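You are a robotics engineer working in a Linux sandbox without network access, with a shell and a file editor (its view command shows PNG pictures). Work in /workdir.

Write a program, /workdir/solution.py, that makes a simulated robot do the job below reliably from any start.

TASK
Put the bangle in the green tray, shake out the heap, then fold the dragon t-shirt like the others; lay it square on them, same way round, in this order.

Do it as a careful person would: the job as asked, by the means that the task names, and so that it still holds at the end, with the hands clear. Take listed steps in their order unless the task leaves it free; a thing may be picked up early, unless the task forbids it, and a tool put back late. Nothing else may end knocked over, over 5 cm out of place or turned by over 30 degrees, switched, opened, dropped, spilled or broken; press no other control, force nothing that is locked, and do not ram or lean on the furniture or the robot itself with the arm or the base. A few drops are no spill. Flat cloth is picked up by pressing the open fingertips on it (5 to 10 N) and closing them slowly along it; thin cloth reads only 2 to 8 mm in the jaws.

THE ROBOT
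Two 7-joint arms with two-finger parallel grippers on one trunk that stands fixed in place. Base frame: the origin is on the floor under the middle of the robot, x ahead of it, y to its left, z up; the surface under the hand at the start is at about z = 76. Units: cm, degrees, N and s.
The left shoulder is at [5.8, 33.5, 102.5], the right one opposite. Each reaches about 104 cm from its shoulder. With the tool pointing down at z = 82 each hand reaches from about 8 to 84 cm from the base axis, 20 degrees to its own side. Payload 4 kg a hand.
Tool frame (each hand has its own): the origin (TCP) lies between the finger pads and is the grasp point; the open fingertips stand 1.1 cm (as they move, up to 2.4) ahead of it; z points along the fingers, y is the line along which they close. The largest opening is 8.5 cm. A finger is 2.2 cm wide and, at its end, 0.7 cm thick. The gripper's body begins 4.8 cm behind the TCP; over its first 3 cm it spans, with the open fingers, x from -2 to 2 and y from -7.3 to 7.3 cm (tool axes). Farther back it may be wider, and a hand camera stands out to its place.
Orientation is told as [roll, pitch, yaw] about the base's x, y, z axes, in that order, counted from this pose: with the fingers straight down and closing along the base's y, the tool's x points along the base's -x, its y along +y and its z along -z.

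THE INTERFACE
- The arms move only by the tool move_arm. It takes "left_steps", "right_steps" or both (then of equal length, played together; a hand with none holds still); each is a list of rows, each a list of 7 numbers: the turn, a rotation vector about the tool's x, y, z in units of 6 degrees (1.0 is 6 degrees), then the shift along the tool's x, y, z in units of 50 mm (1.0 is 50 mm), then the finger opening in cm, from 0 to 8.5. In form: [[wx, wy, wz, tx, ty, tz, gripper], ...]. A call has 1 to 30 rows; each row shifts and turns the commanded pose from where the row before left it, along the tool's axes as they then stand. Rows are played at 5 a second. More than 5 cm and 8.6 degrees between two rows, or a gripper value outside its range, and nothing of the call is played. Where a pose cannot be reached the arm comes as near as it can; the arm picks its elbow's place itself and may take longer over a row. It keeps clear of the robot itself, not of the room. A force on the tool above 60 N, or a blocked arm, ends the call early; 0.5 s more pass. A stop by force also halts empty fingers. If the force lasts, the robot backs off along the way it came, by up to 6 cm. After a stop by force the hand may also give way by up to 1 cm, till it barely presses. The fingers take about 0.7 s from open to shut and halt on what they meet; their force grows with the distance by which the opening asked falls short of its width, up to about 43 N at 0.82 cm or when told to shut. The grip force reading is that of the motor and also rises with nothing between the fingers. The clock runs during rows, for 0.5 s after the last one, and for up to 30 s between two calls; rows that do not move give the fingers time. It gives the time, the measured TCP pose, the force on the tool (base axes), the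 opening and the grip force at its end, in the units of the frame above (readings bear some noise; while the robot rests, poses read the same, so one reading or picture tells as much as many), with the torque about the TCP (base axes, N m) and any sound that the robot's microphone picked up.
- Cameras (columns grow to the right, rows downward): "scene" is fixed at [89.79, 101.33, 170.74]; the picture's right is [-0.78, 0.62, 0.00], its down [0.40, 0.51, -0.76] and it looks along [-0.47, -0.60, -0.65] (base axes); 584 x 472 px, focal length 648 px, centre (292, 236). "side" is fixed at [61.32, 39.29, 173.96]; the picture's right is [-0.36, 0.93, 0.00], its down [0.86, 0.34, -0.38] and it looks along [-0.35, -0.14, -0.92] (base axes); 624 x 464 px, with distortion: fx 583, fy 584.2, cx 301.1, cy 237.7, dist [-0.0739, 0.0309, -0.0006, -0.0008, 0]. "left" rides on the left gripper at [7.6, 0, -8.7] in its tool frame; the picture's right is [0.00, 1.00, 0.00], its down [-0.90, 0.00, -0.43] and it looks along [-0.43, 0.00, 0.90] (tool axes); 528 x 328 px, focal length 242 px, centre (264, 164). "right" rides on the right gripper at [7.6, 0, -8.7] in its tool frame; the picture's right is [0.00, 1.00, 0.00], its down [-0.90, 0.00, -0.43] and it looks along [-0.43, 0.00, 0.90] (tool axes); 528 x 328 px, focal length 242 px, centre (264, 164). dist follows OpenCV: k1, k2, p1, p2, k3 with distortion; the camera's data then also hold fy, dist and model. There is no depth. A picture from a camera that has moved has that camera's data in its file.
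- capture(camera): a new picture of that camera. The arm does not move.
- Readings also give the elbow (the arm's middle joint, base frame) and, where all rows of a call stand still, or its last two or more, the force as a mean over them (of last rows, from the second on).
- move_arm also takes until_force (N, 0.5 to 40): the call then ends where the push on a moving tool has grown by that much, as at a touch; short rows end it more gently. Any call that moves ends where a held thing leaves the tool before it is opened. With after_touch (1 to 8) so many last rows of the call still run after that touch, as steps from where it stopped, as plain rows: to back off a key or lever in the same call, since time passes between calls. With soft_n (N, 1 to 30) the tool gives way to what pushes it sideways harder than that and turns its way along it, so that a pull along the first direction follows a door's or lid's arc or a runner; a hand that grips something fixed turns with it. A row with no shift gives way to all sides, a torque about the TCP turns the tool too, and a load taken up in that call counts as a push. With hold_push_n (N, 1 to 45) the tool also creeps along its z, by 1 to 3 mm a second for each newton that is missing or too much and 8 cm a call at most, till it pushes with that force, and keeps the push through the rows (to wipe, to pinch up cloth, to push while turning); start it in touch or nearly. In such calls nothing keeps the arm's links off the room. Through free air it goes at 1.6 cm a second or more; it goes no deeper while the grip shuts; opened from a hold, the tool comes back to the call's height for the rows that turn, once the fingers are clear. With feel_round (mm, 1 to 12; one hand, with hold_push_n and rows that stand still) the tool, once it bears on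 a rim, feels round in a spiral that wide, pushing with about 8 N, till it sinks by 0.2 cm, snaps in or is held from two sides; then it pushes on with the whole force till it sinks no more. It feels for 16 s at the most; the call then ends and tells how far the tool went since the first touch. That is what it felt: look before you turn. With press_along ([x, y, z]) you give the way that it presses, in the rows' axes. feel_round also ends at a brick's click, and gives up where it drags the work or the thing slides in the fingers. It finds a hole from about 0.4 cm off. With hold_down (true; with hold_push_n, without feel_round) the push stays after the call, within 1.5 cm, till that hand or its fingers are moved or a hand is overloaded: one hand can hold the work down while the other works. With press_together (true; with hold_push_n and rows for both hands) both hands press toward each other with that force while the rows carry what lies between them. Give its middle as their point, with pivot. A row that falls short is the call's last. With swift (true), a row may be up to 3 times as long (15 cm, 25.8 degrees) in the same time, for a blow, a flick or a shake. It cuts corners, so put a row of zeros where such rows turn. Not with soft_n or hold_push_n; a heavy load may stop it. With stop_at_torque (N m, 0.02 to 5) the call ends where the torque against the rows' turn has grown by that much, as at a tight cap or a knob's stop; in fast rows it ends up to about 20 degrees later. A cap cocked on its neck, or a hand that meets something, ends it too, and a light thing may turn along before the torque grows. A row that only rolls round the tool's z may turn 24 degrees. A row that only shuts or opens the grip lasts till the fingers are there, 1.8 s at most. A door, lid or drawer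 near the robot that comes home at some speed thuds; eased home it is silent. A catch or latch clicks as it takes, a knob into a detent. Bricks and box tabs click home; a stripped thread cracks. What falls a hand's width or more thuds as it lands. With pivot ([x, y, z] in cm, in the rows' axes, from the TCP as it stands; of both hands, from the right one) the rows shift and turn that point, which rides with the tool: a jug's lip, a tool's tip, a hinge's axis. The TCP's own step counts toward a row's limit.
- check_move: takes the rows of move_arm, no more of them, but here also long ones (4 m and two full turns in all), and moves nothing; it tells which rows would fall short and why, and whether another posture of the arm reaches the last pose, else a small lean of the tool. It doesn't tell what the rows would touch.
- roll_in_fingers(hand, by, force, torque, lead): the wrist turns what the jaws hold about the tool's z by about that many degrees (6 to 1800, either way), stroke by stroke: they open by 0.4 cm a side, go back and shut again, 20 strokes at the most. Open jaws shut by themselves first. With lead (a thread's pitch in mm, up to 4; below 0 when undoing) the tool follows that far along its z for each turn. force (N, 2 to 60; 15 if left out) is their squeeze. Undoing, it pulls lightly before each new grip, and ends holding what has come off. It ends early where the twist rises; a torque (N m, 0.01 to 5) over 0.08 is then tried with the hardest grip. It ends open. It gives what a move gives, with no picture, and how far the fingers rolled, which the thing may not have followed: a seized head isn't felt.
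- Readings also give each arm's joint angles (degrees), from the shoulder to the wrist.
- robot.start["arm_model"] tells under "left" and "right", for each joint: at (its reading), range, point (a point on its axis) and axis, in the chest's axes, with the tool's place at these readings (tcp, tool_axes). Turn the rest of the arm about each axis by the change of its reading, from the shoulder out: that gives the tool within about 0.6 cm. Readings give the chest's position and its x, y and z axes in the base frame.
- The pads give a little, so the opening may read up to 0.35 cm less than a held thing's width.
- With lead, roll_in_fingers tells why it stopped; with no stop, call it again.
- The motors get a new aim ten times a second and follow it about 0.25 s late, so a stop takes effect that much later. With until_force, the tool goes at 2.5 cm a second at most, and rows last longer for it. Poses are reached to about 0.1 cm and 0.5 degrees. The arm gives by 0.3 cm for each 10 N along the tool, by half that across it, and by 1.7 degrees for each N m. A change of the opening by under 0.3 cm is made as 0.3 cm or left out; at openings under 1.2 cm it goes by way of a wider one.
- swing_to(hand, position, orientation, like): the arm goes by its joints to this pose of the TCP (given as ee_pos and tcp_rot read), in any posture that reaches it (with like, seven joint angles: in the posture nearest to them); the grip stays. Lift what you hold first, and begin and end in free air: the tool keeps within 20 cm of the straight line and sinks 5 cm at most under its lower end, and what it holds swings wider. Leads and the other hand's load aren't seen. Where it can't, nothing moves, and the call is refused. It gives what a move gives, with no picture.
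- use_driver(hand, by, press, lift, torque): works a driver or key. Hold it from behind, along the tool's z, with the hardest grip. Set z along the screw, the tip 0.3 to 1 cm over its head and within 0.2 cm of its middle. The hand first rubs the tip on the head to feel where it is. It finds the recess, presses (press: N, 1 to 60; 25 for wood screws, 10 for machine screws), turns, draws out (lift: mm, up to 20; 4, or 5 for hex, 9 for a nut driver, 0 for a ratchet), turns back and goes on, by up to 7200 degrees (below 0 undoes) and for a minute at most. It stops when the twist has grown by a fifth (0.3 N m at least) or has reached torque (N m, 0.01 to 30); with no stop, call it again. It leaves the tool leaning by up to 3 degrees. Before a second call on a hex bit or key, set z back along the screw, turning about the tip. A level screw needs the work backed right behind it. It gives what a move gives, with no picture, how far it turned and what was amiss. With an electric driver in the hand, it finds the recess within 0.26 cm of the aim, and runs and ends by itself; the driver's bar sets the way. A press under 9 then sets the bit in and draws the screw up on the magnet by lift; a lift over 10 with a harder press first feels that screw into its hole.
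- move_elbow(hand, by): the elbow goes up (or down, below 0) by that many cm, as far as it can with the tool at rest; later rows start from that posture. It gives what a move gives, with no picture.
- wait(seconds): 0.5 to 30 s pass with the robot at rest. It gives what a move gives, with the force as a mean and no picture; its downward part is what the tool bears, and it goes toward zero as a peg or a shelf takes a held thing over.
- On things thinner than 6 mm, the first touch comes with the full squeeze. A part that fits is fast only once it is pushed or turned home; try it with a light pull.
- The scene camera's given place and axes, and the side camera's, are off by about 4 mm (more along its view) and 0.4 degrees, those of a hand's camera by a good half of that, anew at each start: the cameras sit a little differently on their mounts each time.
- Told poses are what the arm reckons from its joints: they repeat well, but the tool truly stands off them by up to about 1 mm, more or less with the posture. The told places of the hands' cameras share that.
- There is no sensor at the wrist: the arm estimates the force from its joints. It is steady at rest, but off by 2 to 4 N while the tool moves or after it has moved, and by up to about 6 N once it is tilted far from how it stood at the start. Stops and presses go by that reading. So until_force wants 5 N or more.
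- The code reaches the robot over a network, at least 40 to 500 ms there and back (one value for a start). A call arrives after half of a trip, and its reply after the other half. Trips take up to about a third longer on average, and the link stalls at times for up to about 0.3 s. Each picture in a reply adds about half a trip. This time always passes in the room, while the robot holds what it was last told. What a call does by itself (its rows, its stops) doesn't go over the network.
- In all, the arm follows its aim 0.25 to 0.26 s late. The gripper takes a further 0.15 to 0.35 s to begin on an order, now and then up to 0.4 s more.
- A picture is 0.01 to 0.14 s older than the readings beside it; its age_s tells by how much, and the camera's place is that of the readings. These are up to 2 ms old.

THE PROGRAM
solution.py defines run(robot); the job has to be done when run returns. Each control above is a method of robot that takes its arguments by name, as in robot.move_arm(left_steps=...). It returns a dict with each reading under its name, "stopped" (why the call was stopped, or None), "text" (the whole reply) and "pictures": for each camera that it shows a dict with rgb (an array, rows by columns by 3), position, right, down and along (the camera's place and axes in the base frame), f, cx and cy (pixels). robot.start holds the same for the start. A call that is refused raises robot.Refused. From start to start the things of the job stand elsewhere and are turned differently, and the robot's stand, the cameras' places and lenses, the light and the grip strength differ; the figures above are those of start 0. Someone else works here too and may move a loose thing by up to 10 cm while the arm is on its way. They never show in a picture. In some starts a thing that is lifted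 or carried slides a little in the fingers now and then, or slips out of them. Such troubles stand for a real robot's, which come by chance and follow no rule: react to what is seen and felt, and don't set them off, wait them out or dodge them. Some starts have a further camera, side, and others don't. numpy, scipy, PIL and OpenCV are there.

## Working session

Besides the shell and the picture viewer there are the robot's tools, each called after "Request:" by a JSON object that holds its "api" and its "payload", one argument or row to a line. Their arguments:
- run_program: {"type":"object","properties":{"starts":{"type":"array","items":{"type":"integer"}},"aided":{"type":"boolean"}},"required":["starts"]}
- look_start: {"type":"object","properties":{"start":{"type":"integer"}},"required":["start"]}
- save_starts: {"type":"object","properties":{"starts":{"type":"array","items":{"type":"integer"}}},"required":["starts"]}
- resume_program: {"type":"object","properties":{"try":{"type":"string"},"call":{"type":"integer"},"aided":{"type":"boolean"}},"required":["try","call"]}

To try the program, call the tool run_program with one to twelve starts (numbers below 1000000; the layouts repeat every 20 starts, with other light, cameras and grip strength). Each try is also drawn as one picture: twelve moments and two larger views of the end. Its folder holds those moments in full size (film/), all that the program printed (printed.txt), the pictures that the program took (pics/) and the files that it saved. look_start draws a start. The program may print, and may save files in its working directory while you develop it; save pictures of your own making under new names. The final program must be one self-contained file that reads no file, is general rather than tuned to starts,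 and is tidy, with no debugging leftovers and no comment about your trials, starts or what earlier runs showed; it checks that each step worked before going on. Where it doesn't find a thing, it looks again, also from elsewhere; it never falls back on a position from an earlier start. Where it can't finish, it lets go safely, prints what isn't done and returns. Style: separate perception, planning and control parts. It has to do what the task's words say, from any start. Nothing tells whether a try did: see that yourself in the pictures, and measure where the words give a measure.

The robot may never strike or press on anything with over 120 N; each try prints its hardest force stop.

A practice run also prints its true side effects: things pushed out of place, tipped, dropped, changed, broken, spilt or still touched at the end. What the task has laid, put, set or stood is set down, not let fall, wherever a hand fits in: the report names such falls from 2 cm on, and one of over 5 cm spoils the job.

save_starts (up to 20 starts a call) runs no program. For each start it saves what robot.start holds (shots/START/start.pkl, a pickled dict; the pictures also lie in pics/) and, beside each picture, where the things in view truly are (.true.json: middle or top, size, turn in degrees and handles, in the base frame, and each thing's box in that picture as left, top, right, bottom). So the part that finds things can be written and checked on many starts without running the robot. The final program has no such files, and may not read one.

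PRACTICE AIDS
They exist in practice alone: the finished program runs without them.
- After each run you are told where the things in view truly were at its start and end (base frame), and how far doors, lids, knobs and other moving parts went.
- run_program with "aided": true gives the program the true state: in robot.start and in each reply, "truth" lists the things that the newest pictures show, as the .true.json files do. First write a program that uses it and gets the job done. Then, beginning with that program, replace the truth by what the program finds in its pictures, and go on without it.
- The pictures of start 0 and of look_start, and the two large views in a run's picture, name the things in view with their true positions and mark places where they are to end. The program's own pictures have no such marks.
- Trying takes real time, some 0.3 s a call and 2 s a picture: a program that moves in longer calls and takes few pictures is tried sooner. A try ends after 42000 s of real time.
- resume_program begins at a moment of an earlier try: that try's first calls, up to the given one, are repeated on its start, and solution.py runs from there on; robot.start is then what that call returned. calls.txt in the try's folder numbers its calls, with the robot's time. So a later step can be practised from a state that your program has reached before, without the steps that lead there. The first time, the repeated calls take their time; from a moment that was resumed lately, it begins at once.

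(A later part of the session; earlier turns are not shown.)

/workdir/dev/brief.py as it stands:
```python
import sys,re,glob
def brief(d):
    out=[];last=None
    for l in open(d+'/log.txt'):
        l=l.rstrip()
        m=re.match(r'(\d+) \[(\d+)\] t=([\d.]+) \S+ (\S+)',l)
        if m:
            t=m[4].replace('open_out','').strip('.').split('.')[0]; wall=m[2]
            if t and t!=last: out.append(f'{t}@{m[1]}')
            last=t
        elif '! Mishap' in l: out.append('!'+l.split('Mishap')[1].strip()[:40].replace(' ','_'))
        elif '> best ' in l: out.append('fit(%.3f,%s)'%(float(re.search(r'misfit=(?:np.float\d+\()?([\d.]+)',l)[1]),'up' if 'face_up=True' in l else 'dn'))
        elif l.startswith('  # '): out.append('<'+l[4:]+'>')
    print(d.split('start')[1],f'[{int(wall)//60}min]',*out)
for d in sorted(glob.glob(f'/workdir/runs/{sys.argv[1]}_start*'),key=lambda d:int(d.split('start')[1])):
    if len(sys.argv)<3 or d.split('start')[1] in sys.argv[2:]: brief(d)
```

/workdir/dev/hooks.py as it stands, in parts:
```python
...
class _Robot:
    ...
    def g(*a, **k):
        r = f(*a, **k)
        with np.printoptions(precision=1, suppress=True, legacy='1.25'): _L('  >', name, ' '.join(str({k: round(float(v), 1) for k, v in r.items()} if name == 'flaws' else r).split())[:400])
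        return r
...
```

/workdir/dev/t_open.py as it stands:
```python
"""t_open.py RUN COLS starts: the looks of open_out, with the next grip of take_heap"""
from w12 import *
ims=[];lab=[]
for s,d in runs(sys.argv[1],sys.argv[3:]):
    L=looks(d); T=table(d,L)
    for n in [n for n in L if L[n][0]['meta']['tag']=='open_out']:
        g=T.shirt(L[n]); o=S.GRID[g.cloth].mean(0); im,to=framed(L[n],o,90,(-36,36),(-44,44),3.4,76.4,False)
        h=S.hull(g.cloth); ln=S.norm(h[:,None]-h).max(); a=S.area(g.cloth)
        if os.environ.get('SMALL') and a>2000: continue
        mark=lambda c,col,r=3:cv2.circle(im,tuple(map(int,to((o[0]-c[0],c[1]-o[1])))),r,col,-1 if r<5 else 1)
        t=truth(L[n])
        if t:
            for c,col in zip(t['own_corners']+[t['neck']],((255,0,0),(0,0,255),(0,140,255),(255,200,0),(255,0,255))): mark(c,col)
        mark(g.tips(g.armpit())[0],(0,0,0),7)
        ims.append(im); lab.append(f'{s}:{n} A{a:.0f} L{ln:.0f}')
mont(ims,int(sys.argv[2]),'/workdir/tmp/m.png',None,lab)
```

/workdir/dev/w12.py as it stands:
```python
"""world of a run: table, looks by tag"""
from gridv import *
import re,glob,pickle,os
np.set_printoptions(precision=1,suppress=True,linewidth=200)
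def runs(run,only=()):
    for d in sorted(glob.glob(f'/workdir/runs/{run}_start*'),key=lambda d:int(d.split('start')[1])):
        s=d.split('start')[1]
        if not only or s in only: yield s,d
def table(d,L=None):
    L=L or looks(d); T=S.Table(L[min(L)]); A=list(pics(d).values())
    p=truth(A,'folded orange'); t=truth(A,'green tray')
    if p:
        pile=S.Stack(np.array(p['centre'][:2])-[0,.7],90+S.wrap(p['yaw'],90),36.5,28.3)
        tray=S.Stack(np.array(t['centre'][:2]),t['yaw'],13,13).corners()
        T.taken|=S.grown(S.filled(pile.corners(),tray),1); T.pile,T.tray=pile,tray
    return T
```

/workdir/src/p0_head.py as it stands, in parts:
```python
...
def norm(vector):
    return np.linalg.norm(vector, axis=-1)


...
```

Request:
{"api": "run_program", "payload": {
  "starts": [60,62,63,64,65,67,68,69,71,72,74,78],
  "aided": true
}}

```text
start 60: the program ran to its end; ended at 455 s after 167 calls; force stops 0; side effects: none; picture: runs/016_start60/film.png
truly, at the start (base frame, cm): bangle middle [41.4, 37.2, 77.1], turned -179.0 degrees; bangle tray top [36.5, 56.5, 76.5], turned -107.0 degrees; dragon t-shirt middle [46.4, 10.1, 80.3], its own corners (two of the hem, then the upper outer ends) [[52.7, 19.8, 76.2], [47.8, 15.6, 76.1], [35.2, 17.0, 77.1], [44.2, 17.5, 76.1]], the middle of its top edge [40.4, 5.3, 78.3], 13% lying open; green tray middle [36.5, 56.5, 77.2], turned -107.0 degrees
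truly, at the end (base frame, cm): bangle middle [36.4, 56.7, 77.6], turned -178.0 degrees; bangle tray top [36.5, 56.5, 76.5], turned -107.0 degrees; dragon t-shirt middle [38.9, -38.0, 81.4], its own corners (two of the hem, then the upper outer ends) [[38.6, -25.7, 80.9], [41.7, -24.2, 80.3], [44.2, -35.8, 80.8], [32.8, -36.1, 82.1]], the middle of its top edge [38.5, -18.5, 80.1], 27% lying open; green tray middle [36.5, 56.5, 77.2], turned -107.0 degrees; folded orange t-shirt middle [39.8, -35.3, 78.9], turned 1.0 degrees; folded green t-shirt middle [39.9, -34.5, 76.9], turned 0.0 degrees
truly, parts that move: laptop lid turns from 0 (shut) to 125 (open) degrees: 110.1 at the start, 110.1 to 110.1 on the way, 110.1 at the end; lint roller's sticky roll turns from 0 (shut) to 360 (open) degrees: 0 at the start, 0 to 0 on the way, 0 at the end; iron heat dial turns from 0 (shut) to 270 (open) degrees: 0 at the start, 0 to 0 on the way, 0 at the end

start 62: the program ran to its end; ended at 606 s after 220 calls; force stops 0; side effects: none; picture: runs/016_start62/film.png
truly, at the start (base frame, cm): bangle middle [48.6, 28.4, 77.1], turned 141.0 degrees; bangle tray top [52.2, 44.7, 76.5], turned -118.0 degrees; dragon t-shirt middle [53.8, 0.7, 80.3], its own corners (two of the hem, then the upper outer ends) [[43.0, -3.5, 76.2], [49.4, -2.9, 76.1], [58.9, -11.4, 77.1], [51.2, -6.6, 76.1]], the middle of its top edge [61.5, 1.1, 78.3], 13% lying open; green tray middle [52.2, 44.7, 77.2], turned -118.0 degrees
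truly, at the end (base frame, cm): bangle middle [51.7, 44.7, 77.6], turned 134.0 degrees; bangle tray top [52.2, 44.7, 76.5], turned -118.0 degrees; dragon t-shirt middle [66.5, 25.9, 78.6], its own corners (two of the hem, then the upper outer ends) [[66.5, 24.5, 85.3], [64.1, 28.5, 77.7], [68.9, 46.6, 76.2], [65.1, 14.8, 76.1]], the middle of its top edge [61.9, 36.2, 76.2], 18% lying open
truly, parts that move: laptop lid turns from 0 (shut) to 125 (open) degrees: 110.1 at the start, 110.1 to 110.1 on the way, 110.1 at the end
cut

start 63: the program ran to its end; ended at 353 s after 145 calls; force stops 0; side effects: none; picture: runs/016_start63/film.png
truly, at the start (base frame, cm): bangle middle [41.0, 24.8, 77.1], turned -82.0 degrees; bangle tray top [47.1, 46.7, 76.5], turned -56.0 degrees; dragon t-shirt middle [48.7, 0.5, 80.3], its own corners (two of the hem, then the upper outer ends) [[38.7, -5.2, 76.2], [44.9, -3.7, 76.1], [55.5, -10.7, 77.1], [47.2, -7.1, 76.1]], the middle of its top edge [56.3, 2.1, 78.3], 13% lying open; green tray middle [47.1, 46.7, 77.2], turned -56.0 degrees
truly, at the end (base frame, cm): bangle middle [46.7, 46.6, 77.6], turned -87.0 degrees; bangle tray top [47.1, 46.7, 76.5], turned -56.0 degrees; dragon t-shirt middle [43.6, -46.4, 81.4], its own corners (two of the hem, then the upper outer ends) [[37.3, -34.5, 81.0], [44.7, -34.0, 81.8], [46.2, -42.5, 80.8], [41.4, -46.6, 80.6]], the middle of its top edge [42.7, -28.0, 80.1], 27% lying open; green tray middle [47.1, 46.7, 77.2], turned -56.0 degrees; folded orange t-shirt middle [44.8, -45.3, 78.9], turned 1.0 degrees; folded green t-shirt middle [44.9, -44.5, 76.9], turned 0.0 degrees
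truly, parts that move: laptop lid turns from 0 (shut) to 125 (open) degrees: 110.1 at the start, 110.1 to 110.1 on the way, 110.1 at the end; iron heat dial turns from 0 (shut) to 270 (open) degrees: 0 at the start, 0 to 0 on the way, 0 at the end

start 64: the program ran to its end; ended at 356 s after 142 calls; force stops 0; side effects: none; picture: runs/016_start64/film.png
truly, at the start (base frame, cm): bangle middle [52.0, 33.5, 77.1], turned -34.0 degrees; bangle tray top [45.8, 52.0, 76.5], turned -84.0 degrees; dragon t-shirt middle [56.2, 4.3, 80.3], its own corners (two of the hem, then the upper outer ends) [[67.0, 8.4, 76.2], [60.6, 7.9, 76.1], [51.2, 16.4, 77.1], [58.8, 11.5, 76.1]], the middle of its top edge [48.5, 3.9, 78.3], 13% lying open; green tray middle [45.8, 52.0, 77.2], turned -84.0 degrees
truly, at the end (base frame, cm): bangle middle [45.1, 52.0, 77.6], turned -33.0 degrees; bangle tray top [45.8, 52.0, 76.5], turned -84.0 degrees; dragon t-shirt middle [48.8, -41.1, 81.3], its own corners (two of the hem, then the upper outer ends) [[47.3, -27.3, 80.8], [53.1, -27.6, 80.4], [47.3, -40.1, 80.7], [44.0, -39.3, 82.4]], the middle of its top edge [47.8, -23.6, 80.1], 27% lying open; green tray middle [45.8, 52.0, 77.2], turned -84.0 degrees; folded orange t-shirt middle [49.3, -38.8, 78.9], turned 2.0 degrees; folded green t-shirt middle [49.4, -38.0, 76.9], turned 1.0 degrees
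truly, parts that move: laptop lid turns from 0 (shut) to 125 (open) degrees: 110.1 at the start, 110.1 to 110.1 on the way, 110.1 at the end

start 65: the program ran to its end; ended at 580 s after 219 calls; force stops 0; side effects: none; picture: runs/016_start65/film.png
truly, at the start (base frame, cm): bangle middle [43.1, 33.0, 77.1], turned -71.0 degrees; bangle tray top [39.9, 52.0, 76.5], turned -75.0 degrees; dragon t-shirt middle [48.8, 5.5, 80.3], its own corners (two of the hem, then the upper outer ends) [[38.5, 0.1, 76.2], [44.8, 1.4, 76.1], [55.2, -5.9, 77.1], [47.0, -2.0, 76.1]], the middle of its top edge [56.3, 6.9, 78.3], 13% lying open; green tray middle [39.9, 52.0, 77.2], turned -75.0 degrees
truly, at the end (base frame, cm): bangle middle [39.7, 52.3, 77.6], turned -72.0 degrees; bangle tray top [39.9, 52.1, 76.5], turned -75.0 degrees; dragon t-shirt middle [66.0, 19.2, 76.4], its own corners (two of the hem, then the upper outer ends) [[53.8, 59.3, 76.2], [95.3, 48.1, 77.4], [78.5, -6.7, 76.5], [31.2, 12.9, 76.1]], the middle of its top edge [60.3, -9.1, 76.2], 90% lying open
truly, parts that move: laptop lid turns from 0 (shut) to 125 (open) degrees: 110.1 at the start, 110.1 to 110.1 on the way, 110.1 at the end
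cut

start 67: the program ran to its end; ended at 558 s after 203 calls; force stops 0; side effects: none; picture: runs/016_start67/film.png
truly, at the start (base frame, cm): bangle middle [53.5, 35.2, 77.1], turned 133.0 degrees; bangle tray top [55.8, 50.3, 76.5], turned -114.0 degrees; dragon t-shirt middle [60.1, 8.6, 80.3], its own corners (two of the hem, then the upper outer ends) [[69.6, 2.0, 76.2], [65.6, 7.0, 76.1], [67.3, 19.6, 77.1], [67.6, 10.6, 76.1]], the middle of its top edge [55.4, 14.7, 78.3], 13% lying open; green tray middle [55.8, 50.3, 77.2], turned -114.0 degrees
truly, at the end (base frame, cm): bangle middle [55.8, 50.4, 77.6], turned 128.0 degrees; bangle tray top [55.8, 50.3, 76.5], turned -114.0 degrees; dragon t-shirt middle [74.6, 26.2, 76.7], its own corners (two of the hem, then the upper outer ends) [[53.2, 48.9, 78.8], [91.2, 66.5, 76.3], [55.6, 30.9, 76.2], [60.0, -3.5, 76.3]], the middle of its top edge [73.3, -1.5, 76.6], 55% lying open
truly, parts that move: laptop lid turns from 0 (shut) to 125 (open) degrees: 110.1 at the start, 110.1 to 110.1 on the way, 110.1 at the end
cut

start 68: the program ran to its end; ended at 660 s after 249 calls; force stops 0; side effects: none; picture: runs/016_start68/film.png
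truly, at the start (base frame, cm): bangle middle [58.9, 44.7, 77.1], turned -161.0 degrees; bangle tray top [55.6, 68.0, 76.5], turned -99.0 degrees; dragon t-shirt middle [58.7, 15.4, 80.3], its own corners (two of the hem, then the upper outer ends) [[49.0, 9.1, 76.2], [55.2, 11.0, 76.1], [66.2, 4.7, 77.1], [57.7, 7.8, 76.1]], the middle of its top edge [66.1, 17.5, 78.3], 13% lying open
truly, at the end (base frame, cm): bangle middle [55.2, 68.1, 77.6], turned -168.0 degrees; bangle tray top [55.6, 68.0, 76.5], turned -99.0 degrees; dragon t-shirt middle [70.0, 39.3, 76.8], its own corners (two of the hem, then the upper outer ends) [[56.6, 48.3, 76.2], [93.7, 65.3, 77.4], [45.8, 60.9, 76.6], [81.7, 0.5, 76.4]], the middle of its top edge [51.5, 23.6, 76.2], 58% lying open
truly, parts that move: laptop lid turns from 0 (shut) to 125 (open) degrees: 110.1 at the start, 110.1 to 110.1 on the way, 110.1 at the end
cut

start 69: the program ran to its end; ended at 594 s after 222 calls; force stops 0; side effects: none; picture: runs/016_start69/film.png
truly, at the start (base frame, cm): bangle middle [45.5, 31.7, 77.1], turned -83.0 degrees; bangle tray top [40.7, 48.7, 76.5], turned -106.0 degrees; dragon t-shirt middle [50.4, 6.3, 80.3], its own corners (two of the hem, then the upper outer ends) [[44.2, 16.0, 76.2], [46.0, 9.9, 76.1], [39.6, -1.0, 77.1], [42.8, 7.4, 76.1]], the middle of its top edge [52.4, -1.2, 78.3], 13% lying open; green tray middle [40.7, 48.7, 77.2], turned -106.0 degrees
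truly, at the end (base frame, cm): bangle middle [40.1, 48.7, 77.6], turned -85.0 degrees; bangle tray top [40.7, 48.7, 76.5], turned -106.0 degrees; dragon t-shirt middle [67.1, 17.3, 76.5], its own corners (two of the hem, then the upper outer ends) [[55.0, 54.9, 76.8], [95.6, 44.7, 76.4], [78.9, -6.5, 77.1], [30.1, 12.5, 76.1]], the middle of its top edge [59.3, -10.5, 76.2], 86% lying open
truly, parts that move: laptop lid turns from 0 (shut) to 125 (open) degrees: 110.1 at the start, 110.1 to 110.1 on the way, 110.1 at the end
cut

start 71: the program ran to its end; ended at 484 s after 189 calls; force stops 0; side effects: none; picture: runs/016_start71/film.png
truly, at the start (base frame, cm): bangle middle [42.7, 30.5, 77.1], turned 54.0 degrees; bangle tray top [39.7, 57.3, 76.5], turned -76.0 degrees; dragon t-shirt middle [44.6, 5.0, 80.1], its own corners (two of the hem, then the upper outer ends) [[49.5, 18.4, 76.2], [46.4, 4.9, 76.1], [37.3, 13.9, 76.3], [52.7, 11.7, 76.1]], the middle of its top edge [43.2, -8.8, 76.9], 13% lying open; green tray middle [39.7, 57.3, 77.2], turned -76.0 degrees
truly, at the end (base frame, cm): bangle middle [39.1, 57.3, 77.6], turned 57.0 degrees; bangle tray top [39.7, 57.3, 76.5], turned -76.0 degrees; dragon t-shirt middle [39.2, -40.9, 81.3], its own corners (two of the hem, then the upper outer ends) [[35.0, -30.6, 81.7], [41.5, -26.0, 80.6], [40.8, -37.5, 81.7], [35.1, -41.9, 82.2]], the middle of its top edge [36.7, -24.1, 78.3], 26% lying open; green tray middle [39.7, 57.3, 77.2], turned -76.0 degrees; folded orange t-shirt middle [39.2, -43.9, 78.9], turned -2.0 degrees; folded green t-shirt middle [39.9, -39.8, 76.9], turned 0.0 degrees
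truly, parts that move: laptop lid turns from 0 (shut) to 125 (open) degrees: 110.1 at the start, 110.1 to 110.1 on the way, 110.1 at the end; lint roller's sticky roll turns from 0 (shut) to 360 (open) degrees: 0 at the start, 0 to 0 on the way, 0 at the end

start 72: the program ran to its end; ended at 366 s after 163 calls; force stops 0; side effects: none; picture: runs/016_start72/film.png
truly, at the start (base frame, cm): bangle middle [55.9, 40.8, 77.1], turned -77.0 degrees; bangle tray top [54.0, 60.3, 76.5], turned -76.0 degrees; dragon t-shirt middle [59.7, 15.2, 80.1], its own corners (two of the hem, then the upper outer ends) [[70.4, 24.6, 76.2], [61.2, 14.3, 76.1], [57.5, 26.5, 76.3], [70.0, 17.1, 76.1]], the middle of its top edge [51.7, 3.7, 76.9], 13% lying open; green tray middle [54.0, 60.3, 77.2], turned -76.0 degrees
truly, at the end (base frame, cm): bangle middle [53.7, 60.4, 77.6], turned -77.0 degrees; bangle tray top [54.0, 60.3, 76.5], turned -76.0 degrees; dragon t-shirt middle [54.4, -32.2, 81.5], its own corners (two of the hem, then the upper outer ends) [[47.2, -18.0, 81.2], [61.7, -16.7, 80.9], [58.2, -22.4, 82.4], [46.0, -31.5, 82.8]], the middle of its top edge [53.5, -15.2, 80.1], 26% lying open; green tray middle [54.0, 60.3, 77.2], turned -76.0 degrees; folded orange t-shirt middle [54.8, -30.6, 78.9], turned 1.0 degrees; folded green t-shirt middle [55.0, -29.7, 76.9], turned 0.0 degrees
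truly, parts that move: laptop lid turns from 0 (shut) to 125 (open) degrees: 110.1 at the start, 110.1 to 110.1 on the way, 110.1 at the end

start 74: the program ran to its end; ended at 365 s after 161 calls; force stops 0; side effects: none; picture: runs/016_start74/film.png
truly, at the start (base frame, cm): bangle middle [58.0, 29.4, 77.1], turned -168.0 degrees; bangle tray top [55.2, 55.8, 76.5], turned -91.0 degrees; dragon t-shirt middle [60.2, 5.3, 80.1], its own corners (two of the hem, then the upper outer ends) [[70.3, -4.7, 76.2], [59.4, 3.7, 76.1], [71.3, 8.3, 76.3], [62.9, -4.8, 76.1]], the middle of its top edge [48.2, 12.4, 76.9], 13% lying open; green tray middle [55.2, 55.8, 77.2], turned -91.0 degrees
truly, at the end (base frame, cm): bangle middle [55.2, 55.7, 77.6], turned -168.0 degrees; bangle tray top [55.2, 55.8, 76.5], turned -91.0 degrees; dragon t-shirt middle [55.8, -41.8, 81.3], its own corners (two of the hem, then the upper outer ends) [[54.6, -31.0, 80.8], [61.2, -29.2, 80.8], [68.6, -43.0, 81.1], [54.7, -36.9, 80.5]], the middle of its top edge [56.6, -23.1, 80.1], 30% lying open; green tray middle [55.2, 55.8, 77.2], turned -91.0 degrees; folded orange t-shirt middle [54.7, -40.6, 78.9], turned 1.0 degrees
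truly, parts that move: lint roller's sticky roll turns from 0 (shut) to 360 (open) degrees: 0 at the start, 0 to 0 on the way, 0 at the end; laptop lid turns from 0 (shut) to 125 (open) degrees: 110.1 at the start, 110.1 to 110.1 on the way, 110.1 at the end

start 78: the program ran to its end; ended at 185 s after 75 calls; force stops 0; side effects: dragon tee on the floor; picture: runs/016_start78/film.png
truly, at the start (base frame, cm): bangle middle [58.4, 25.7, 77.1], turned 75.0 degrees; bangle tray top [50.1, 43.4, 76.5], turned -77.0 degrees; dragon t-shirt middle [59.0, -5.9, 80.3], its own corners (two of the hem, then the upper outer ends) [[59.7, -17.5, 76.2], [61.1, -11.2, 76.1], [72.0, -4.7, 77.1], [65.2, -10.6, 76.1]], the middle of its top edge [60.9, 1.5, 78.3], 13% lying open; green tray middle [50.1, 43.4, 77.2], turned -77.0 degrees
truly, at the end (base frame, cm): bangle middle [49.9, 43.3, 77.6], turned 74.0 degrees; bangle tray top [50.1, 43.4, 76.5], turned -77.0 degrees; dragon t-shirt middle [28.7, -29.6, 2.8], its own corners (two of the hem, then the upper outer ends) [[43.0, -27.2, 0.2], [42.2, -16.3, 0.3], [19.2, -21.6, 4.6], [29.7, -48.9, 0.1]], the middle of its top edge [12.9, -22.8, 0.3], 22% lying open
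truly, parts that move: laptop lid turns from 0 (shut) to 125 (open) degrees: 110.1 at the start, 110.1 to 110.1 on the way, 110.1 at the end
Not done: the t-shirt does not lie neatly folded on the pile (the shirt is not to be seen).
```

```bash
cd /workdir/dev; python3 brief.py 016 | sed 's/get_ready@1 put_bangle_away@3 survey@[0-9]* //' | cut -c1-620; CLEAN=1 K=9 python3 t_onpile.py 016 5
```

```text
60 [110min] take_heap@34 shake_out@36 fit(0.054,up) lay_by_side@66 fit(0.085,dn) lay_by_side@78 fit(0.067,up) lay_by_side@90 fit(0.028,dn) fold_sides@102 fold_across@123 stack_up@140 check_tray@158
62 [153min] take_heap@35 shake_out@37 take_heap@67 shake_out@71 fit(0.058,dn) take_end@102 spread@106 fit(0.036,dn) take_heap@125 shake_out@129 !the_ends_cannot_be_taken put_down@147 take_heap@151 shake_out@155 fit(0.062,dn) lay_by_side@185 fit(0.076,up) lay_by_side@197 swing@207 fit(0.033,dn) lay_by_side@210 !the_fingers_hold_nothing put_down@215 swing@218
63 [88min] take_heap@38 shake_out@40 fit(0.028,up) lay_by_side@70 fit(0.032,dn) fold_sides@82 fold_across@103 stack_up@116 check_tray@134
64 [87min] take_heap@33 shake_out@35 fit(0.030,up) lay_by_side@65 fit(0.021,dn) fold_sides@77 fold_across@98 stack_up@115 check_tray@133
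65 [158min] take_heap@34 shake_out@36 !the_fingers_came_up_empty put_down@63 take_heap@67 shake_out@71 fit(0.024,up) take_end@101 spread@105 !the_fingers_hold_nothing put_down@117 swing@120 take_heap@123 shake_out@131 take_heap@161 shake_out@165 fit(0.037,dn) lay_by_side@195 swing@205 fit(0.068,up) lay_by_side@208
67 [150min] take_heap@35 shake_out@37 take_heap@67 shake_out@71 fit(0.096,up) take_heap@101 shake_out@105 fit(0.046,dn) take_heap@135 shake_out@139 take_heap@169 shake_out@173
68 [169min] take_heap@35 shake_out@37 fit(0.058,up) lay_by_side@67 fit(0.021,dn) take_heap@79 shake_out@83 fit(0.042,up) lay_by_side@113 fit(0.051,dn) fold_sides@125 fold_across@147 stack_up@164 take_heap@216 shake_out@220
69 [152min] take_heap@34 shake_out@36 fit(0.059,dn) lay_by_side@70 swing@80 fit(0.102,dn) lay_by_side@83 fit(0.066,dn) lay_by_side@95 fit(0.055,up) lay_by_side@107 !the_fingers_hold_nothing put_down@114 swing@117 take_heap@120 shake_out@122 !stopped_in_row_5_(right_hand):_the_held_ put_down@144 swing@147 take_heap@150 shake_out@158 fit(0.145,dn) take_end@188 spread@192 fit(0.127,up) lay_by_side@211
71 [122min] take_heap@34 shake_out@36 !the_fingers_hold_nothing put_down@59 swing@62 take_heap@65 shake_out@69 fit(0.045,dn) lay_by_side@99 swing@109 fit(0.071,up) lay_by_side@112 fit(0.028,dn) fold_sides@124 fold_across@145 stack_up@162 check_tray@180
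72 [94min] take_heap@33 shake_out@35 fit(0.032,dn) take_end@65 spread@69 fit(0.034,up) lay_by_side@88 fit(0.069,dn) fold_sides@100 fold_across@117 stack_up@134 check_tray@154
74 [93min] take_heap@33 shake_out@35 fit(0.097,dn) take_end@65 spread@69 fit(0.051,dn) lay_by_side@88 fit(0.037,dn) fold_sides@100 fold_across@117 stack_up@134 check_tray@152
78 [40min] take_heap@33 shake_out@35 fit(0.061,dn) take_end@65 spread@69 !stopped_in_row_8_(left_hand):_the_held_t put_down@71 put_down@75
60 157 pile 35.9 x 28.3 length 0.6 width -0.4 sides 0.7 collar 0.0 print -1.6 ridges 1.4 place 1.3 -> 0.58
63 133 pile 36.3 x 28.5 length 0.4 width 0.1 sides 0.6 collar -1.5 print -1.1 ridges 1.1 place 0.9 -> 0.6
64 132 pile 36.4 x 28.5 length -0.1 width 0.3 sides 0.5 collar 0.5 print -0.3 ridges 0.7 place 1.2 -> 0.52
68 181 pile 35.8 x 28.1 length -2.0 width 0.7 sides 0.5 collar 3.2 print -1.0 ridges 1.9 place 1.5 -> 1.3
71 179 pile 36.2 x 27.9 length -1.4 width -0.0 sides 0.5 collar 0.8 print -1.1 ridges 1.3 place 0.9 -> 0.71
72 153 pile 35.9 x 28.4 length -0.8 width 0.9 sides 1.0 collar 0.8 print -0.8 ridges 1.5 place 0.4 -> 0.67
74 151 pile 36.2 x 28.2 length 0.7 width 1.8 sides 0.6 collar -1.8 print -1.1 ridges 1.3 place 1.3 -> 0.74
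```

View /workdir/tmp/m.png

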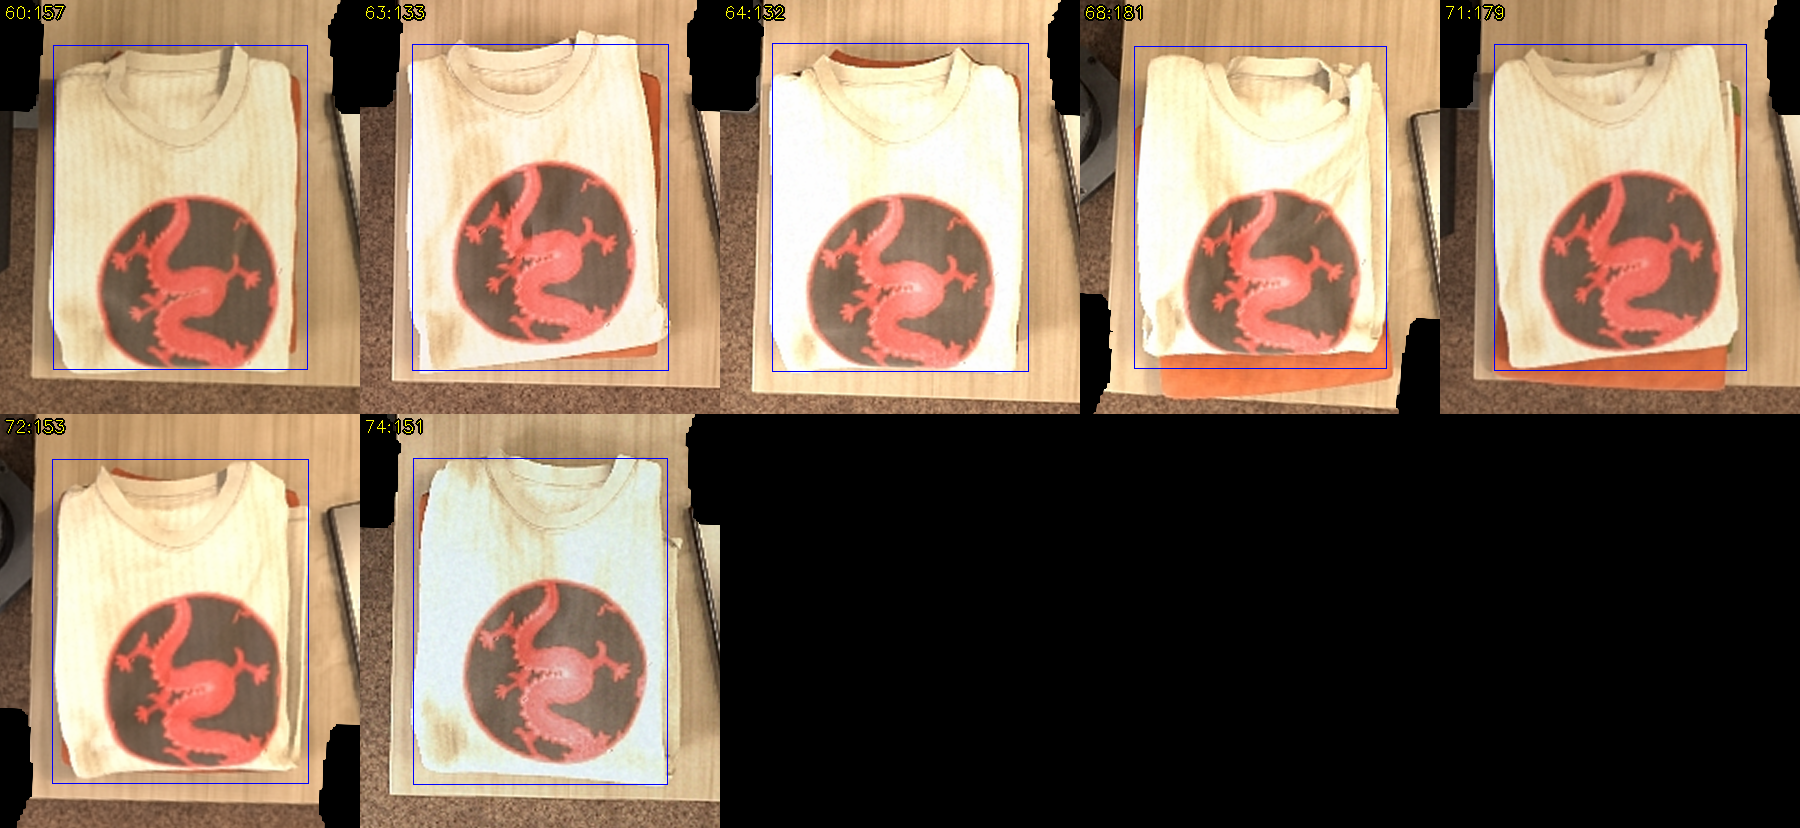

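```bash
cd /workdir; python3 - <<'E'
import re,glob
for f in sorted(glob.glob('runs/01[256]_*/log.txt')):
    L=[l.rstrip() for l in open(f) if re.match(r'\d+ \[|  !',l)]
    for i,l in enumerate(L):
        if l.startswith('  !') and 'cannot be taken' not in l and 'bangle' not in L[i-1]:
            print('==',f[5:16],l[10:150])
            for k in L[max(0,i-3):i]:
                k=re.sub(r' \[\d+\] t=[\d.]+ \+[\d.]+| q\[[^]]*\]|open_out\.','',k); k=re.sub(r'(\d)\.\d([,\]])',r'\1\2',k); print('   ',k[:135])
E
```

```text
== 012_start21  stopped in row 13 (left hand): the held thing left the tool; the commanded pose is now the measured one
    170 take_off_pile.pinch 4 l[31,-32,83] F[0,1,6] g4.55 r[60,-45,112] F[0,-1,1] g8.53
    171 take_off_pile.pinch 5 l[31,-32,82] F[0,2,8] g0.49 r[60,-45,112] F[-1,-2,1] g8.53
    172 take_off_pile.draw_out 15 l[29,-17,155] F[-2,4,4] g0.0 r[60,-45,112] F[0,-1,1] g8.53 stopped in row 13 (left hand): the held thing 
== 012_start31  the cloth slipped out
    60 spread.hang_up.stretch 21 l[23,58,134] F[0,0,-3] g0.47 r[37,-18,133] F[2,2,0] g0.14 stopped in row 21 (right hand): the held thing l
    61 spread.hang_up 3 l[23,56,134] F[-1,1,-2] g0.47 r[36,-18,134] F[2,0,-1] g0.0
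    62 spread.hang_up.shake 12 l[23,56,134] F[-1,0,-2] g0.47 r[36,-18,134] F[0,0,-1] g0.0
== 012_start37  a side cannot be folded as it lies
    106 fold_sides.fold_side 8 l[71,39,79] F[2,0,0] g0.34 r[80,-14,79] F[2,2,5] g0.49
    110 fold_sides.fold_side.release 3 l[71,39,85] F[1,0,0] g3.5 r[80,-14,85] F[0,1,0] g3.5
    114 fold_sides.fold_side 10 l[56,35,136] F[0,1,0] g8.51 r[52,-7,133] F[1,0,-1] g8.47
== 015_start42  the fingers hold nothing
    71 lay_by_side.hang_up.pinch 5 l[81,62,79] F[0,-1,9] g0.36 r[51,28,78] F[3,-2,8] g0.44
    72 lay_by_side.hang_up 15 l[40,49,142] F[0,0,0] g0.36 r[27,13,142] F[0,0,-1] g0.4
    73 lay_by_side.hang_up.stretch 21 l[44,58,142] F[0,1,0] g0.32 r[24,4,142] F[0,0,-1] g0.0 stopped in row 20 (right hand): the held thing
== 015_start56  the fingers hold nothing
    71 take_heap.set_fingers 1 l[82,23,82] F[0,-1,0] g0.15 r[60,-46,112] F[0,-2,0] g8.53
    72 shake_out.draw_out 16 l[52,-14,158] F[-2,0,0] g0.0 r[60,-46,112] F[1,-2,0] g8.53
    73 shake_out.draw_out.shake 12 l[53,-14,158] F[-2,-1,0] g0.0 r[60,-46,112] F[0,-2,0] g8.53
== 016_start62  the fingers hold nothing
    212 lay_by_side.hang_up.pinch 5 l[68,53,78] F[3,-1,9] g0.64 r[41,8,78] F[1,-1,12] g0.53
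    213 lay_by_side.hang_up 17 l[41,52,142] F[3,-1,-2] g0.48 r[25,10,142] F[1,-1,1] g0.44
    214 lay_by_side.hang_up.stretch 14 l[44,58,142] F[2,0,-3] g0.48 r[23,4,142] F[2,-2,2] g0.0 stopped in row 13 (right hand): the held thi
== 016_start65  the fingers came up empty
    60 shake_out.spread.hang_up.pinch 5 l[62,69,78] F[-1,0,13] g0.0 r[64,3,78] F[-4,1,15] g0.51
    61 shake_out.spread.hang_up.pinch 3 l[62,69,81] F[0,0,1] g0.0 r[64,3,78] F[-4,1,15] g0.51
    62 shake_out.spread.hang_up.pinch.set_fingers 1 l[62,69,81] F[0,0,1] g8.46 r[64,3,78] F[-4,1,15] g0.51
== 016_start65  the fingers hold nothing
    114 spread.hang_up.pinch 5 l[63,69,78] F[-3,0,9] g0.39 r[65,3,78] F[-1,0,10] g0.7
    115 spread.hang_up 14 l[25,43,133] F[0,0,1] g0.35 r[41,-13,133] F[-2,-2,-2] g0.62
    116 spread.hang_up.stretch 20 l[23,50,133] F[0,0,1] g0.0 r[43,-20,133] F[-2,2,-1] g0.62 stopped in row 17 (left hand): the held thing l
== 016_start69  the fingers hold nothing
    111 lay_by_side.hang_up.stretch 14 l[36,59,142] F[3,2,0] g0.33 r[21,2,142] F[0,-2,2] g0.23 stopped in row 14 (right hand): the held thi
    112 lay_by_side.hang_up 2 l[35,58,142] F[2,2,-2] g0.33 r[21,2,143] F[1,1,2] g0.0
    113 lay_by_side.hang_up.shake 12 l[35,58,143] F[3,2,-1] g0.33 r[21,2,143] F[0,-1,0] g0.0
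== 016_start69  stopped in row 5 (right hand): the held thing left the tool; the commanded pose is now the measured one
    141 shake_out.spread.hang_up.pinch 4 l[65,66,78] F[1,0,0] g4.52 r[75,-4,78] F[0,0,6] g4.56
    142 shake_out.spread.hang_up.pinch 5 l[65,66,78] F[-1,1,4] g0.4 r[75,-4,78] F[1,-1,7] g0.16
    143 shake_out.spread.hang_up 14 l[53,59,99] F[2,0,0] g0.4 r[65,-7,99] F[-1,-1,-1] g0.04 stopped in row 5 (right hand): the held thing l
== 016_start71  the fingers hold nothing
    56 shake_out.spread.hang_up.pinch 5 l[69,63,78] F[-2,1,4] g0.44 r[37,4,78] F[-2,1,11] g0.64
    57 shake_out.spread.hang_up 14 l[24,47,133] F[0,-2,-2] g0.4 r[35,-10,133] F[-2,4,-4] g0.48
    58 shake_out.spread.hang_up.stretch 19 l[23,56,133] F[2,0,-2] g0.4 r[37,-19,133] F[-1,5,0] g0.0 stopped in row 19 (right hand): the hel
== 016_start78  stopped in row 8 (left hand): the held thing left the tool; the commanded pose is now the measured one
    68 take_end.pinch 5 l[79,50,78] F[-2,-2,11] g0.48 r[59,-46,112] F[0,-1,0] g5.0
    69 spread.draw_out 20 l[47,-20,157] F[1,0,-4] g0.44 r[59,-46,112] F[0,0,0] g5.0
    70 spread.draw_out.shake 12 l[47,-19,156] F[0,0,-2] g0.0 r[59,-46,112] F[0,0,0] g5.0 stopped in row 8 (left hand): the held thing left 
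```

View /workdir/runs/016_start78/film.png

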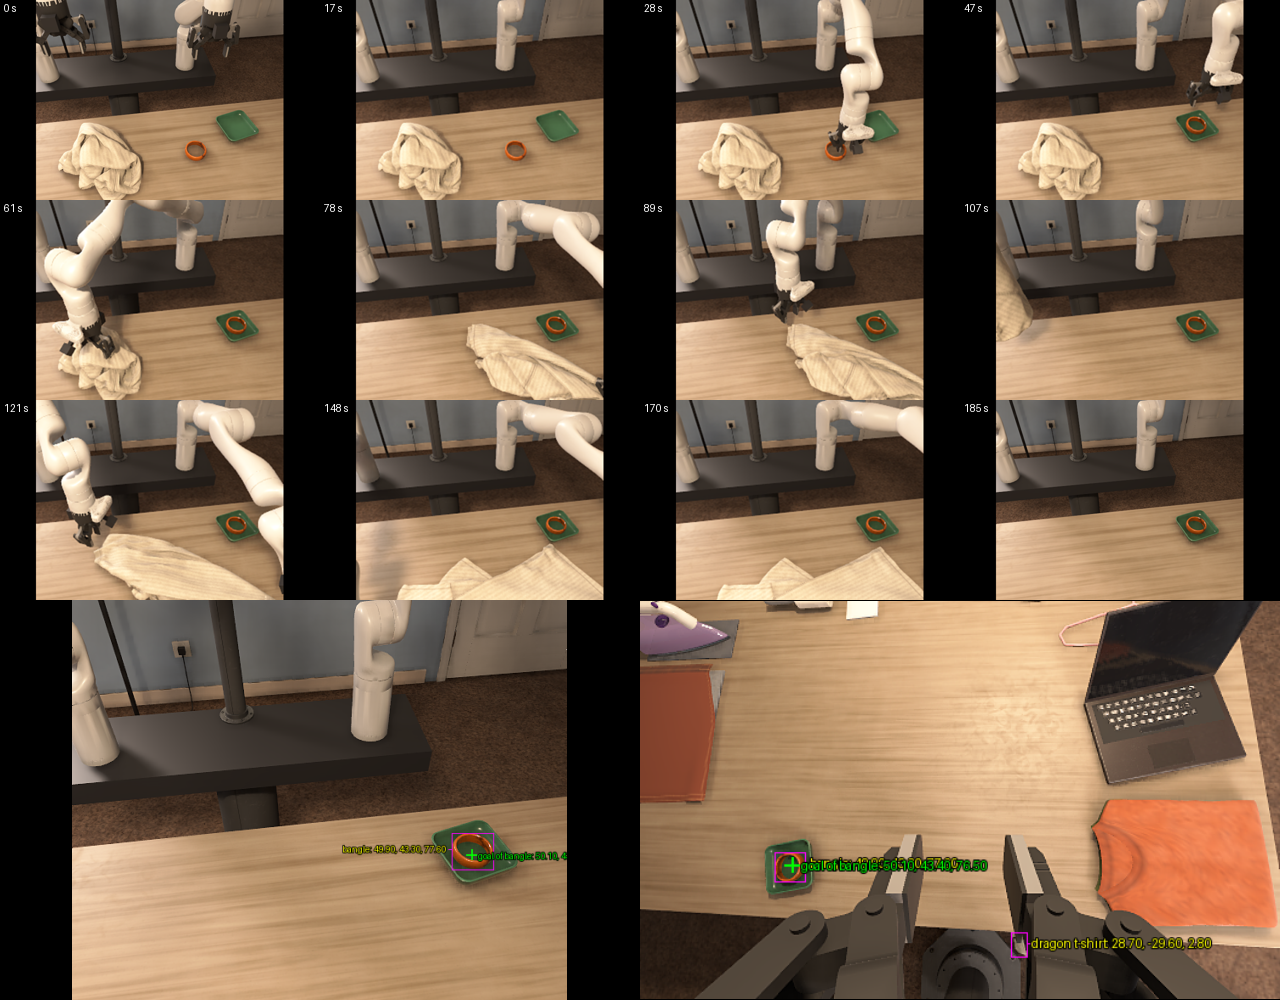

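```bash
cd /workdir; cat > dev/t_stretch.py <<'E'
import re,glob,sys,numpy as np
def parse(l):
    m=re.findall(r' [lr](\[[^]]*\]) F(\[[^]]*\]) g([\d.]+) q(\[[^]]*\])',l)
    return [np.array([eval(x[k]) for x in m]) for k in range(4)]
out={'spread':[],'side':[]}
for f in sorted(glob.glob(f'/workdir/runs/{sys.argv[1]}_*/log.txt')):
    L=[l.rstrip() for l in open(f) if re.match(r'\d+ \[',l)]
    for i,l in enumerate(L):
        if 'hang_up.stretch' in l and 'stretch' not in L[i+1]:
            j=max(k for k in range(i) if 'hang_up.pinch' in L[k]); b=max(k for k in range(i) if 'stretch' not in L[k])
            p0,_,g0,_=parse(L[j]); p1,F1,g1,_=parse(L[b]); p2,F2,g2,_=parse(l); g3=parse(L[i+1])[2]
            u=(p2[0]-p2[1]); d=np.linalg.norm(u); u/=d
            why='LOST' if 'left the tool' in l else 'force' if 'stopped' in l else 'full'
            out['spread' if 'spread' in l else 'side'].append((why,d,f"{f[14:16]}:{l.split()[0]} {np.linalg.norm(p0[0]-p0[1]):.0f}>{d:.0f} F{-(F2-F1)[0]@u:.0f},{(F2-F1)[1]@u:.0f}"+(f" g{g1.tolist()}>{g2.tolist()}".replace(' 0.','.').replace('[0.','[.') if (g1-g2).max()>.06 else '')))
for k,v in out.items():
    for why in ('LOST','force','full'):
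        r=[x[2] for x in sorted(v) if x[0]==why]; print(k,why,len(r),' | '.join(r),'\n')
E
python3 dev/t_stretch.py '01[256]'; grep -h "hang_up.stretch" runs/016_start6[03]/log.txt | grep -o "stopped.*" | head -2
```

```text
spread LOST 3 01:116 67>74 F0,4 g[.35,.62]>[.0,.62] | 01:58 67>77 F-2,1 g[.4,.48]>[.4,.0] | 01:60 66>78 F0,0 g[.47,.32]>[.47,.14] 

spread force 32 01:177 45>53 F2,2 | 01:69 57>62 F2,1 | 01:59 57>66 F3,2 | 01:242 67>68 F1,3 | 01:80 58>68 F2,1 | 01:208 61>69 F3,3 | 01:103 61>69 F3,3 | 01:59 67>70 F1,0 | 01:81 65>72 F4,3 | 01:57 64>73 F4,5 | 01:57 66>73 F3,2 | 01:58 64>73 F2,1 | 01:59 62>73 F4,3 | 01:59 61>74 F3,2 | 01:141 65>74 F5,2 | 01:164 67>74 F2,1 | 01:169 65>74 F3,2 | 01:58 64>75 F5,3 | 01:205 63>76 F4,2 | 01:94 67>76 F3,3 | 01:157 66>76 F3,2 | 01:80 68>76 F1,2 | 01:108 64>77 F2,4 | 01:106 70>77 F0,1 | 01:69 68>77 F5,4 | 01:203 70>77 F4,1 | 01:58 69>77 F5,3 | 01:58 68>77 F2,3 | 01:173 68>77 F3,3 | 01:161 69>77 F4,2 | 01:177 71>77 F4,5 | 01:196 68>77 F4,5 

spread full 49 01:60 66>78 F3,3 | 01:95 68>78 F3,4 | 01:203 66>78 F1,2 | 01:57 69>78 F2,4 | 01:187 72>78 F1,2 | 01:86 68>78 F1,1 | 01:58 73>78 F3,3 | 01:180 71>78 F3,2 | 01:91 73>78 F2,1 | 01:57 68>78 F2,3 | 01:175 71>78 F1,2 | 01:57 72>78 F2,-1 | 01:117 64>78 F5,4 | 01:61 63>78 F2,4 | 01:60 72>78 F-1,2 | 01:103 73>78 F4,3 | 01:58 72>78 F1,-1 | 01:57 71>78 F1,3 | 01:93 72>78 F3,3 | 01:62 66>78 F2,3 | 01:58 69>78 F3,3 | 01:62 69>78 F4,4 | 01:81 76>78 F1,3 | 01:114 69>78 F5,4 | 01:59 68>78 F1,2 | 01:129 72>78 F0,2 | 01:142 73>78 F2,1 | 01:105 67>78 F3,-0 | 01:60 71>78 F0,2 | 01:178 72>78 F2,3 | 01:177 73>78 F-0,1 | 01:97 72>78 F2,3 | 01:127 68>78 F4,5 | 01:57 73>78 F2,2 | 01:59 69>78 F4,3 | 01:153 67>78 F3,4 | 01:93 62>78 F3,4 | 01:59 67>78 F3,0 | 01:116 71>78 F3,2 | 01:105 69>78 F1,3 | 01:57 69>78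 F1,3 | 01:80 66>78 F2,3 | 01:80 69>78 F-1,1 | 01:57 66>78 F3,2 | 01:57 72>78 F4,1 | 01:80 69>78 F2,2 | 01:82 75>78 F1,5 | 01:62 70>78 F4,1 | 01:92 71>78 F1,2 

side LOST 3 01:214 53>57 F-1,-1 g[.48,.44]>[.48,.0] | 01:73 46>57 F-1,0 g[.36,.4]>[.32,.0] | 01:111 53>59 F-1,-0 g[.33,.64]>[.33,.23] 

side force 24 01:115 47>48 F1,4 | 01:130 48>50 F4,2 | 01:87 48>50 F2,3 | 01:107 50>55 F3,3 | 01:199 52>56 F5,2 | 01:69 52>57 F3,4 | 01:117 53>57 F3,3 | 01:92 54>57 F2,1 | 01:215 54>57 F3,2 | 01:99 51>57 F5,4 | 01:99 52>57 F5,4 | 01:70 53>57 F3,0 | 01:128 52>58 F3,5 | 01:69 53>58 F3,3 | 01:70 53>58 F4,4 | 01:140 49>58 F4,4 | 01:129 54>58 F3,3 | 01:153 53>58 F4,1 | 01:128 54>58 F3,2 | 01:99 51>59 F4,1 | 01:158 56>59 F2,3 | 01:69 53>59 F4,2 | 01:104 52>59 F4,2 | 01:143 51>59 F1,4 g[.42,.34]>[.34,.34] 

side full 44 01:99 54>59 F4,4 | 01:70 54>59 F3,3 | 01:116 50>59 F3,3 | 01:72 54>59 F1,2 | 01:94 53>59 F1,2 | 01:72 50>59 F4,4 g[.36,.36]>[.4,.28] | 01:103 52>59 F3,4 | 01:93 54>59 F2,3 | 01:74 52>59 F4,2 | 01:74 52>59 F3,-0 | 01:70 54>59 F2,4 | 01:106 54>59 F4,3 | 01:117 54>59 F5,3 g[.27,.36]>[.32,.23] | 01:156 54>59 F4,3 | 01:84 50>59 F2,2 | 01:141 54>59 F1,3 | 01:88 53>59 F2,4 | 01:84 53>59 F2,5 | 01:71 52>59 F2,4 | 01:201 51>59 F3,1 | 01:85 53>59 F0,1 | 01:92 55>59 F4,3 | 01:82 53>59 F3,4 | 01:70 54>59 F2,4 | 01:71 50>59 F5,1 | 01:144 53>59 F4,4 | 01:187 52>59 F2,3 | 01:114 53>59 F3,3 | 01:212 52>59 F-0,3 | 01:189 51>59 F4,3 | 01:86 52>59 F2,2 | 01:115 54>59 F4,4 | 01:122 51>59 F3,1 | 01:69 52>59 F3,2 | 01:82 49>59 F4,2 | 01:132 53>59 F2,0 | 01:109 53>59 F3,2 | 01:121 53>59 F5,5 | 01:119 54>59 F3,2 | 01:92 52>59 F2,3 | 01:126 53>59 F4,5 | 01:71 54>59 F3,3 | 01:138 51>59 F2,2 | 01:115 51>59 F-1,1 

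stopped in row 19 (left hand): the force on the tool changed by as much as was asked; the commanded pose now lies on the row's line, as far along as the tool got stopped in row 19 (left hand): the force on the tool changed by as much as was asked; the commanded pose now lies on the row's line, as far along as the tool got
```

```bash
cd /workdir/dev
python3 t_open.py 016 8 62 65 67 68 69; grep -h "> best\b" ../runs/016_start6[278]/log.txt | grep -v "misfit=0.0," | sed -E 's/np.float(64|32)//g; s/([0-9]\.[0-9]{2})[0-9]+/\1/g; s/.*Shirt//' | cut -c1-130
```

```text
(hem=array([79.6, -2.9]), heading=64.81, flap=144.27, crease=17.19, misfit=0.05, face_up=False)
(hem=array([109.6, 6.6]), heading=149.69, flap=231.17, crease=-15.38, misfit=0.03, face_up=False)
(hem=array([106.1, 49.6]), heading=233.20, flap=312.55, crease=-18.73, misfit=0.06, face_up=False)
(hem=array([89. , 45.6]), heading=243.19, flap=352.17, crease=17.00, misfit=0.07, face_up=True)
(hem=array([89.8, 46.5]), heading=242.99, flap=351.21, crease=16.35, misfit=0.03, face_up=False)
(hem=array([114. , 47.8]), heading=206.24, flap=311.70, crease=-18.52, misfit=0.09, face_up=True)
(hem=array([101.4, 1.4]), heading=116.41, flap=222.29, crease=-17.94, misfit=0.04, face_up=False)
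(hem=array([109.9, 54.7]), heading=214.73, flap=311.56, crease=-19.36, misfit=0.05, face_up=True)
(hem=array([75.8, 59.1]), heading=261.90, flap=351.50, crease=17.04, misfit=0.02, face_up=False)
(hem=array([103.7, 56.1]), heading=215.91, flap=310.78, crease=-16.35, misfit=0.04, face_up=True)
(hem=array([77.6, 58. ]), heading=262.42, flap=353.19, crease=18.61, misfit=0.05, face_up=False)
```

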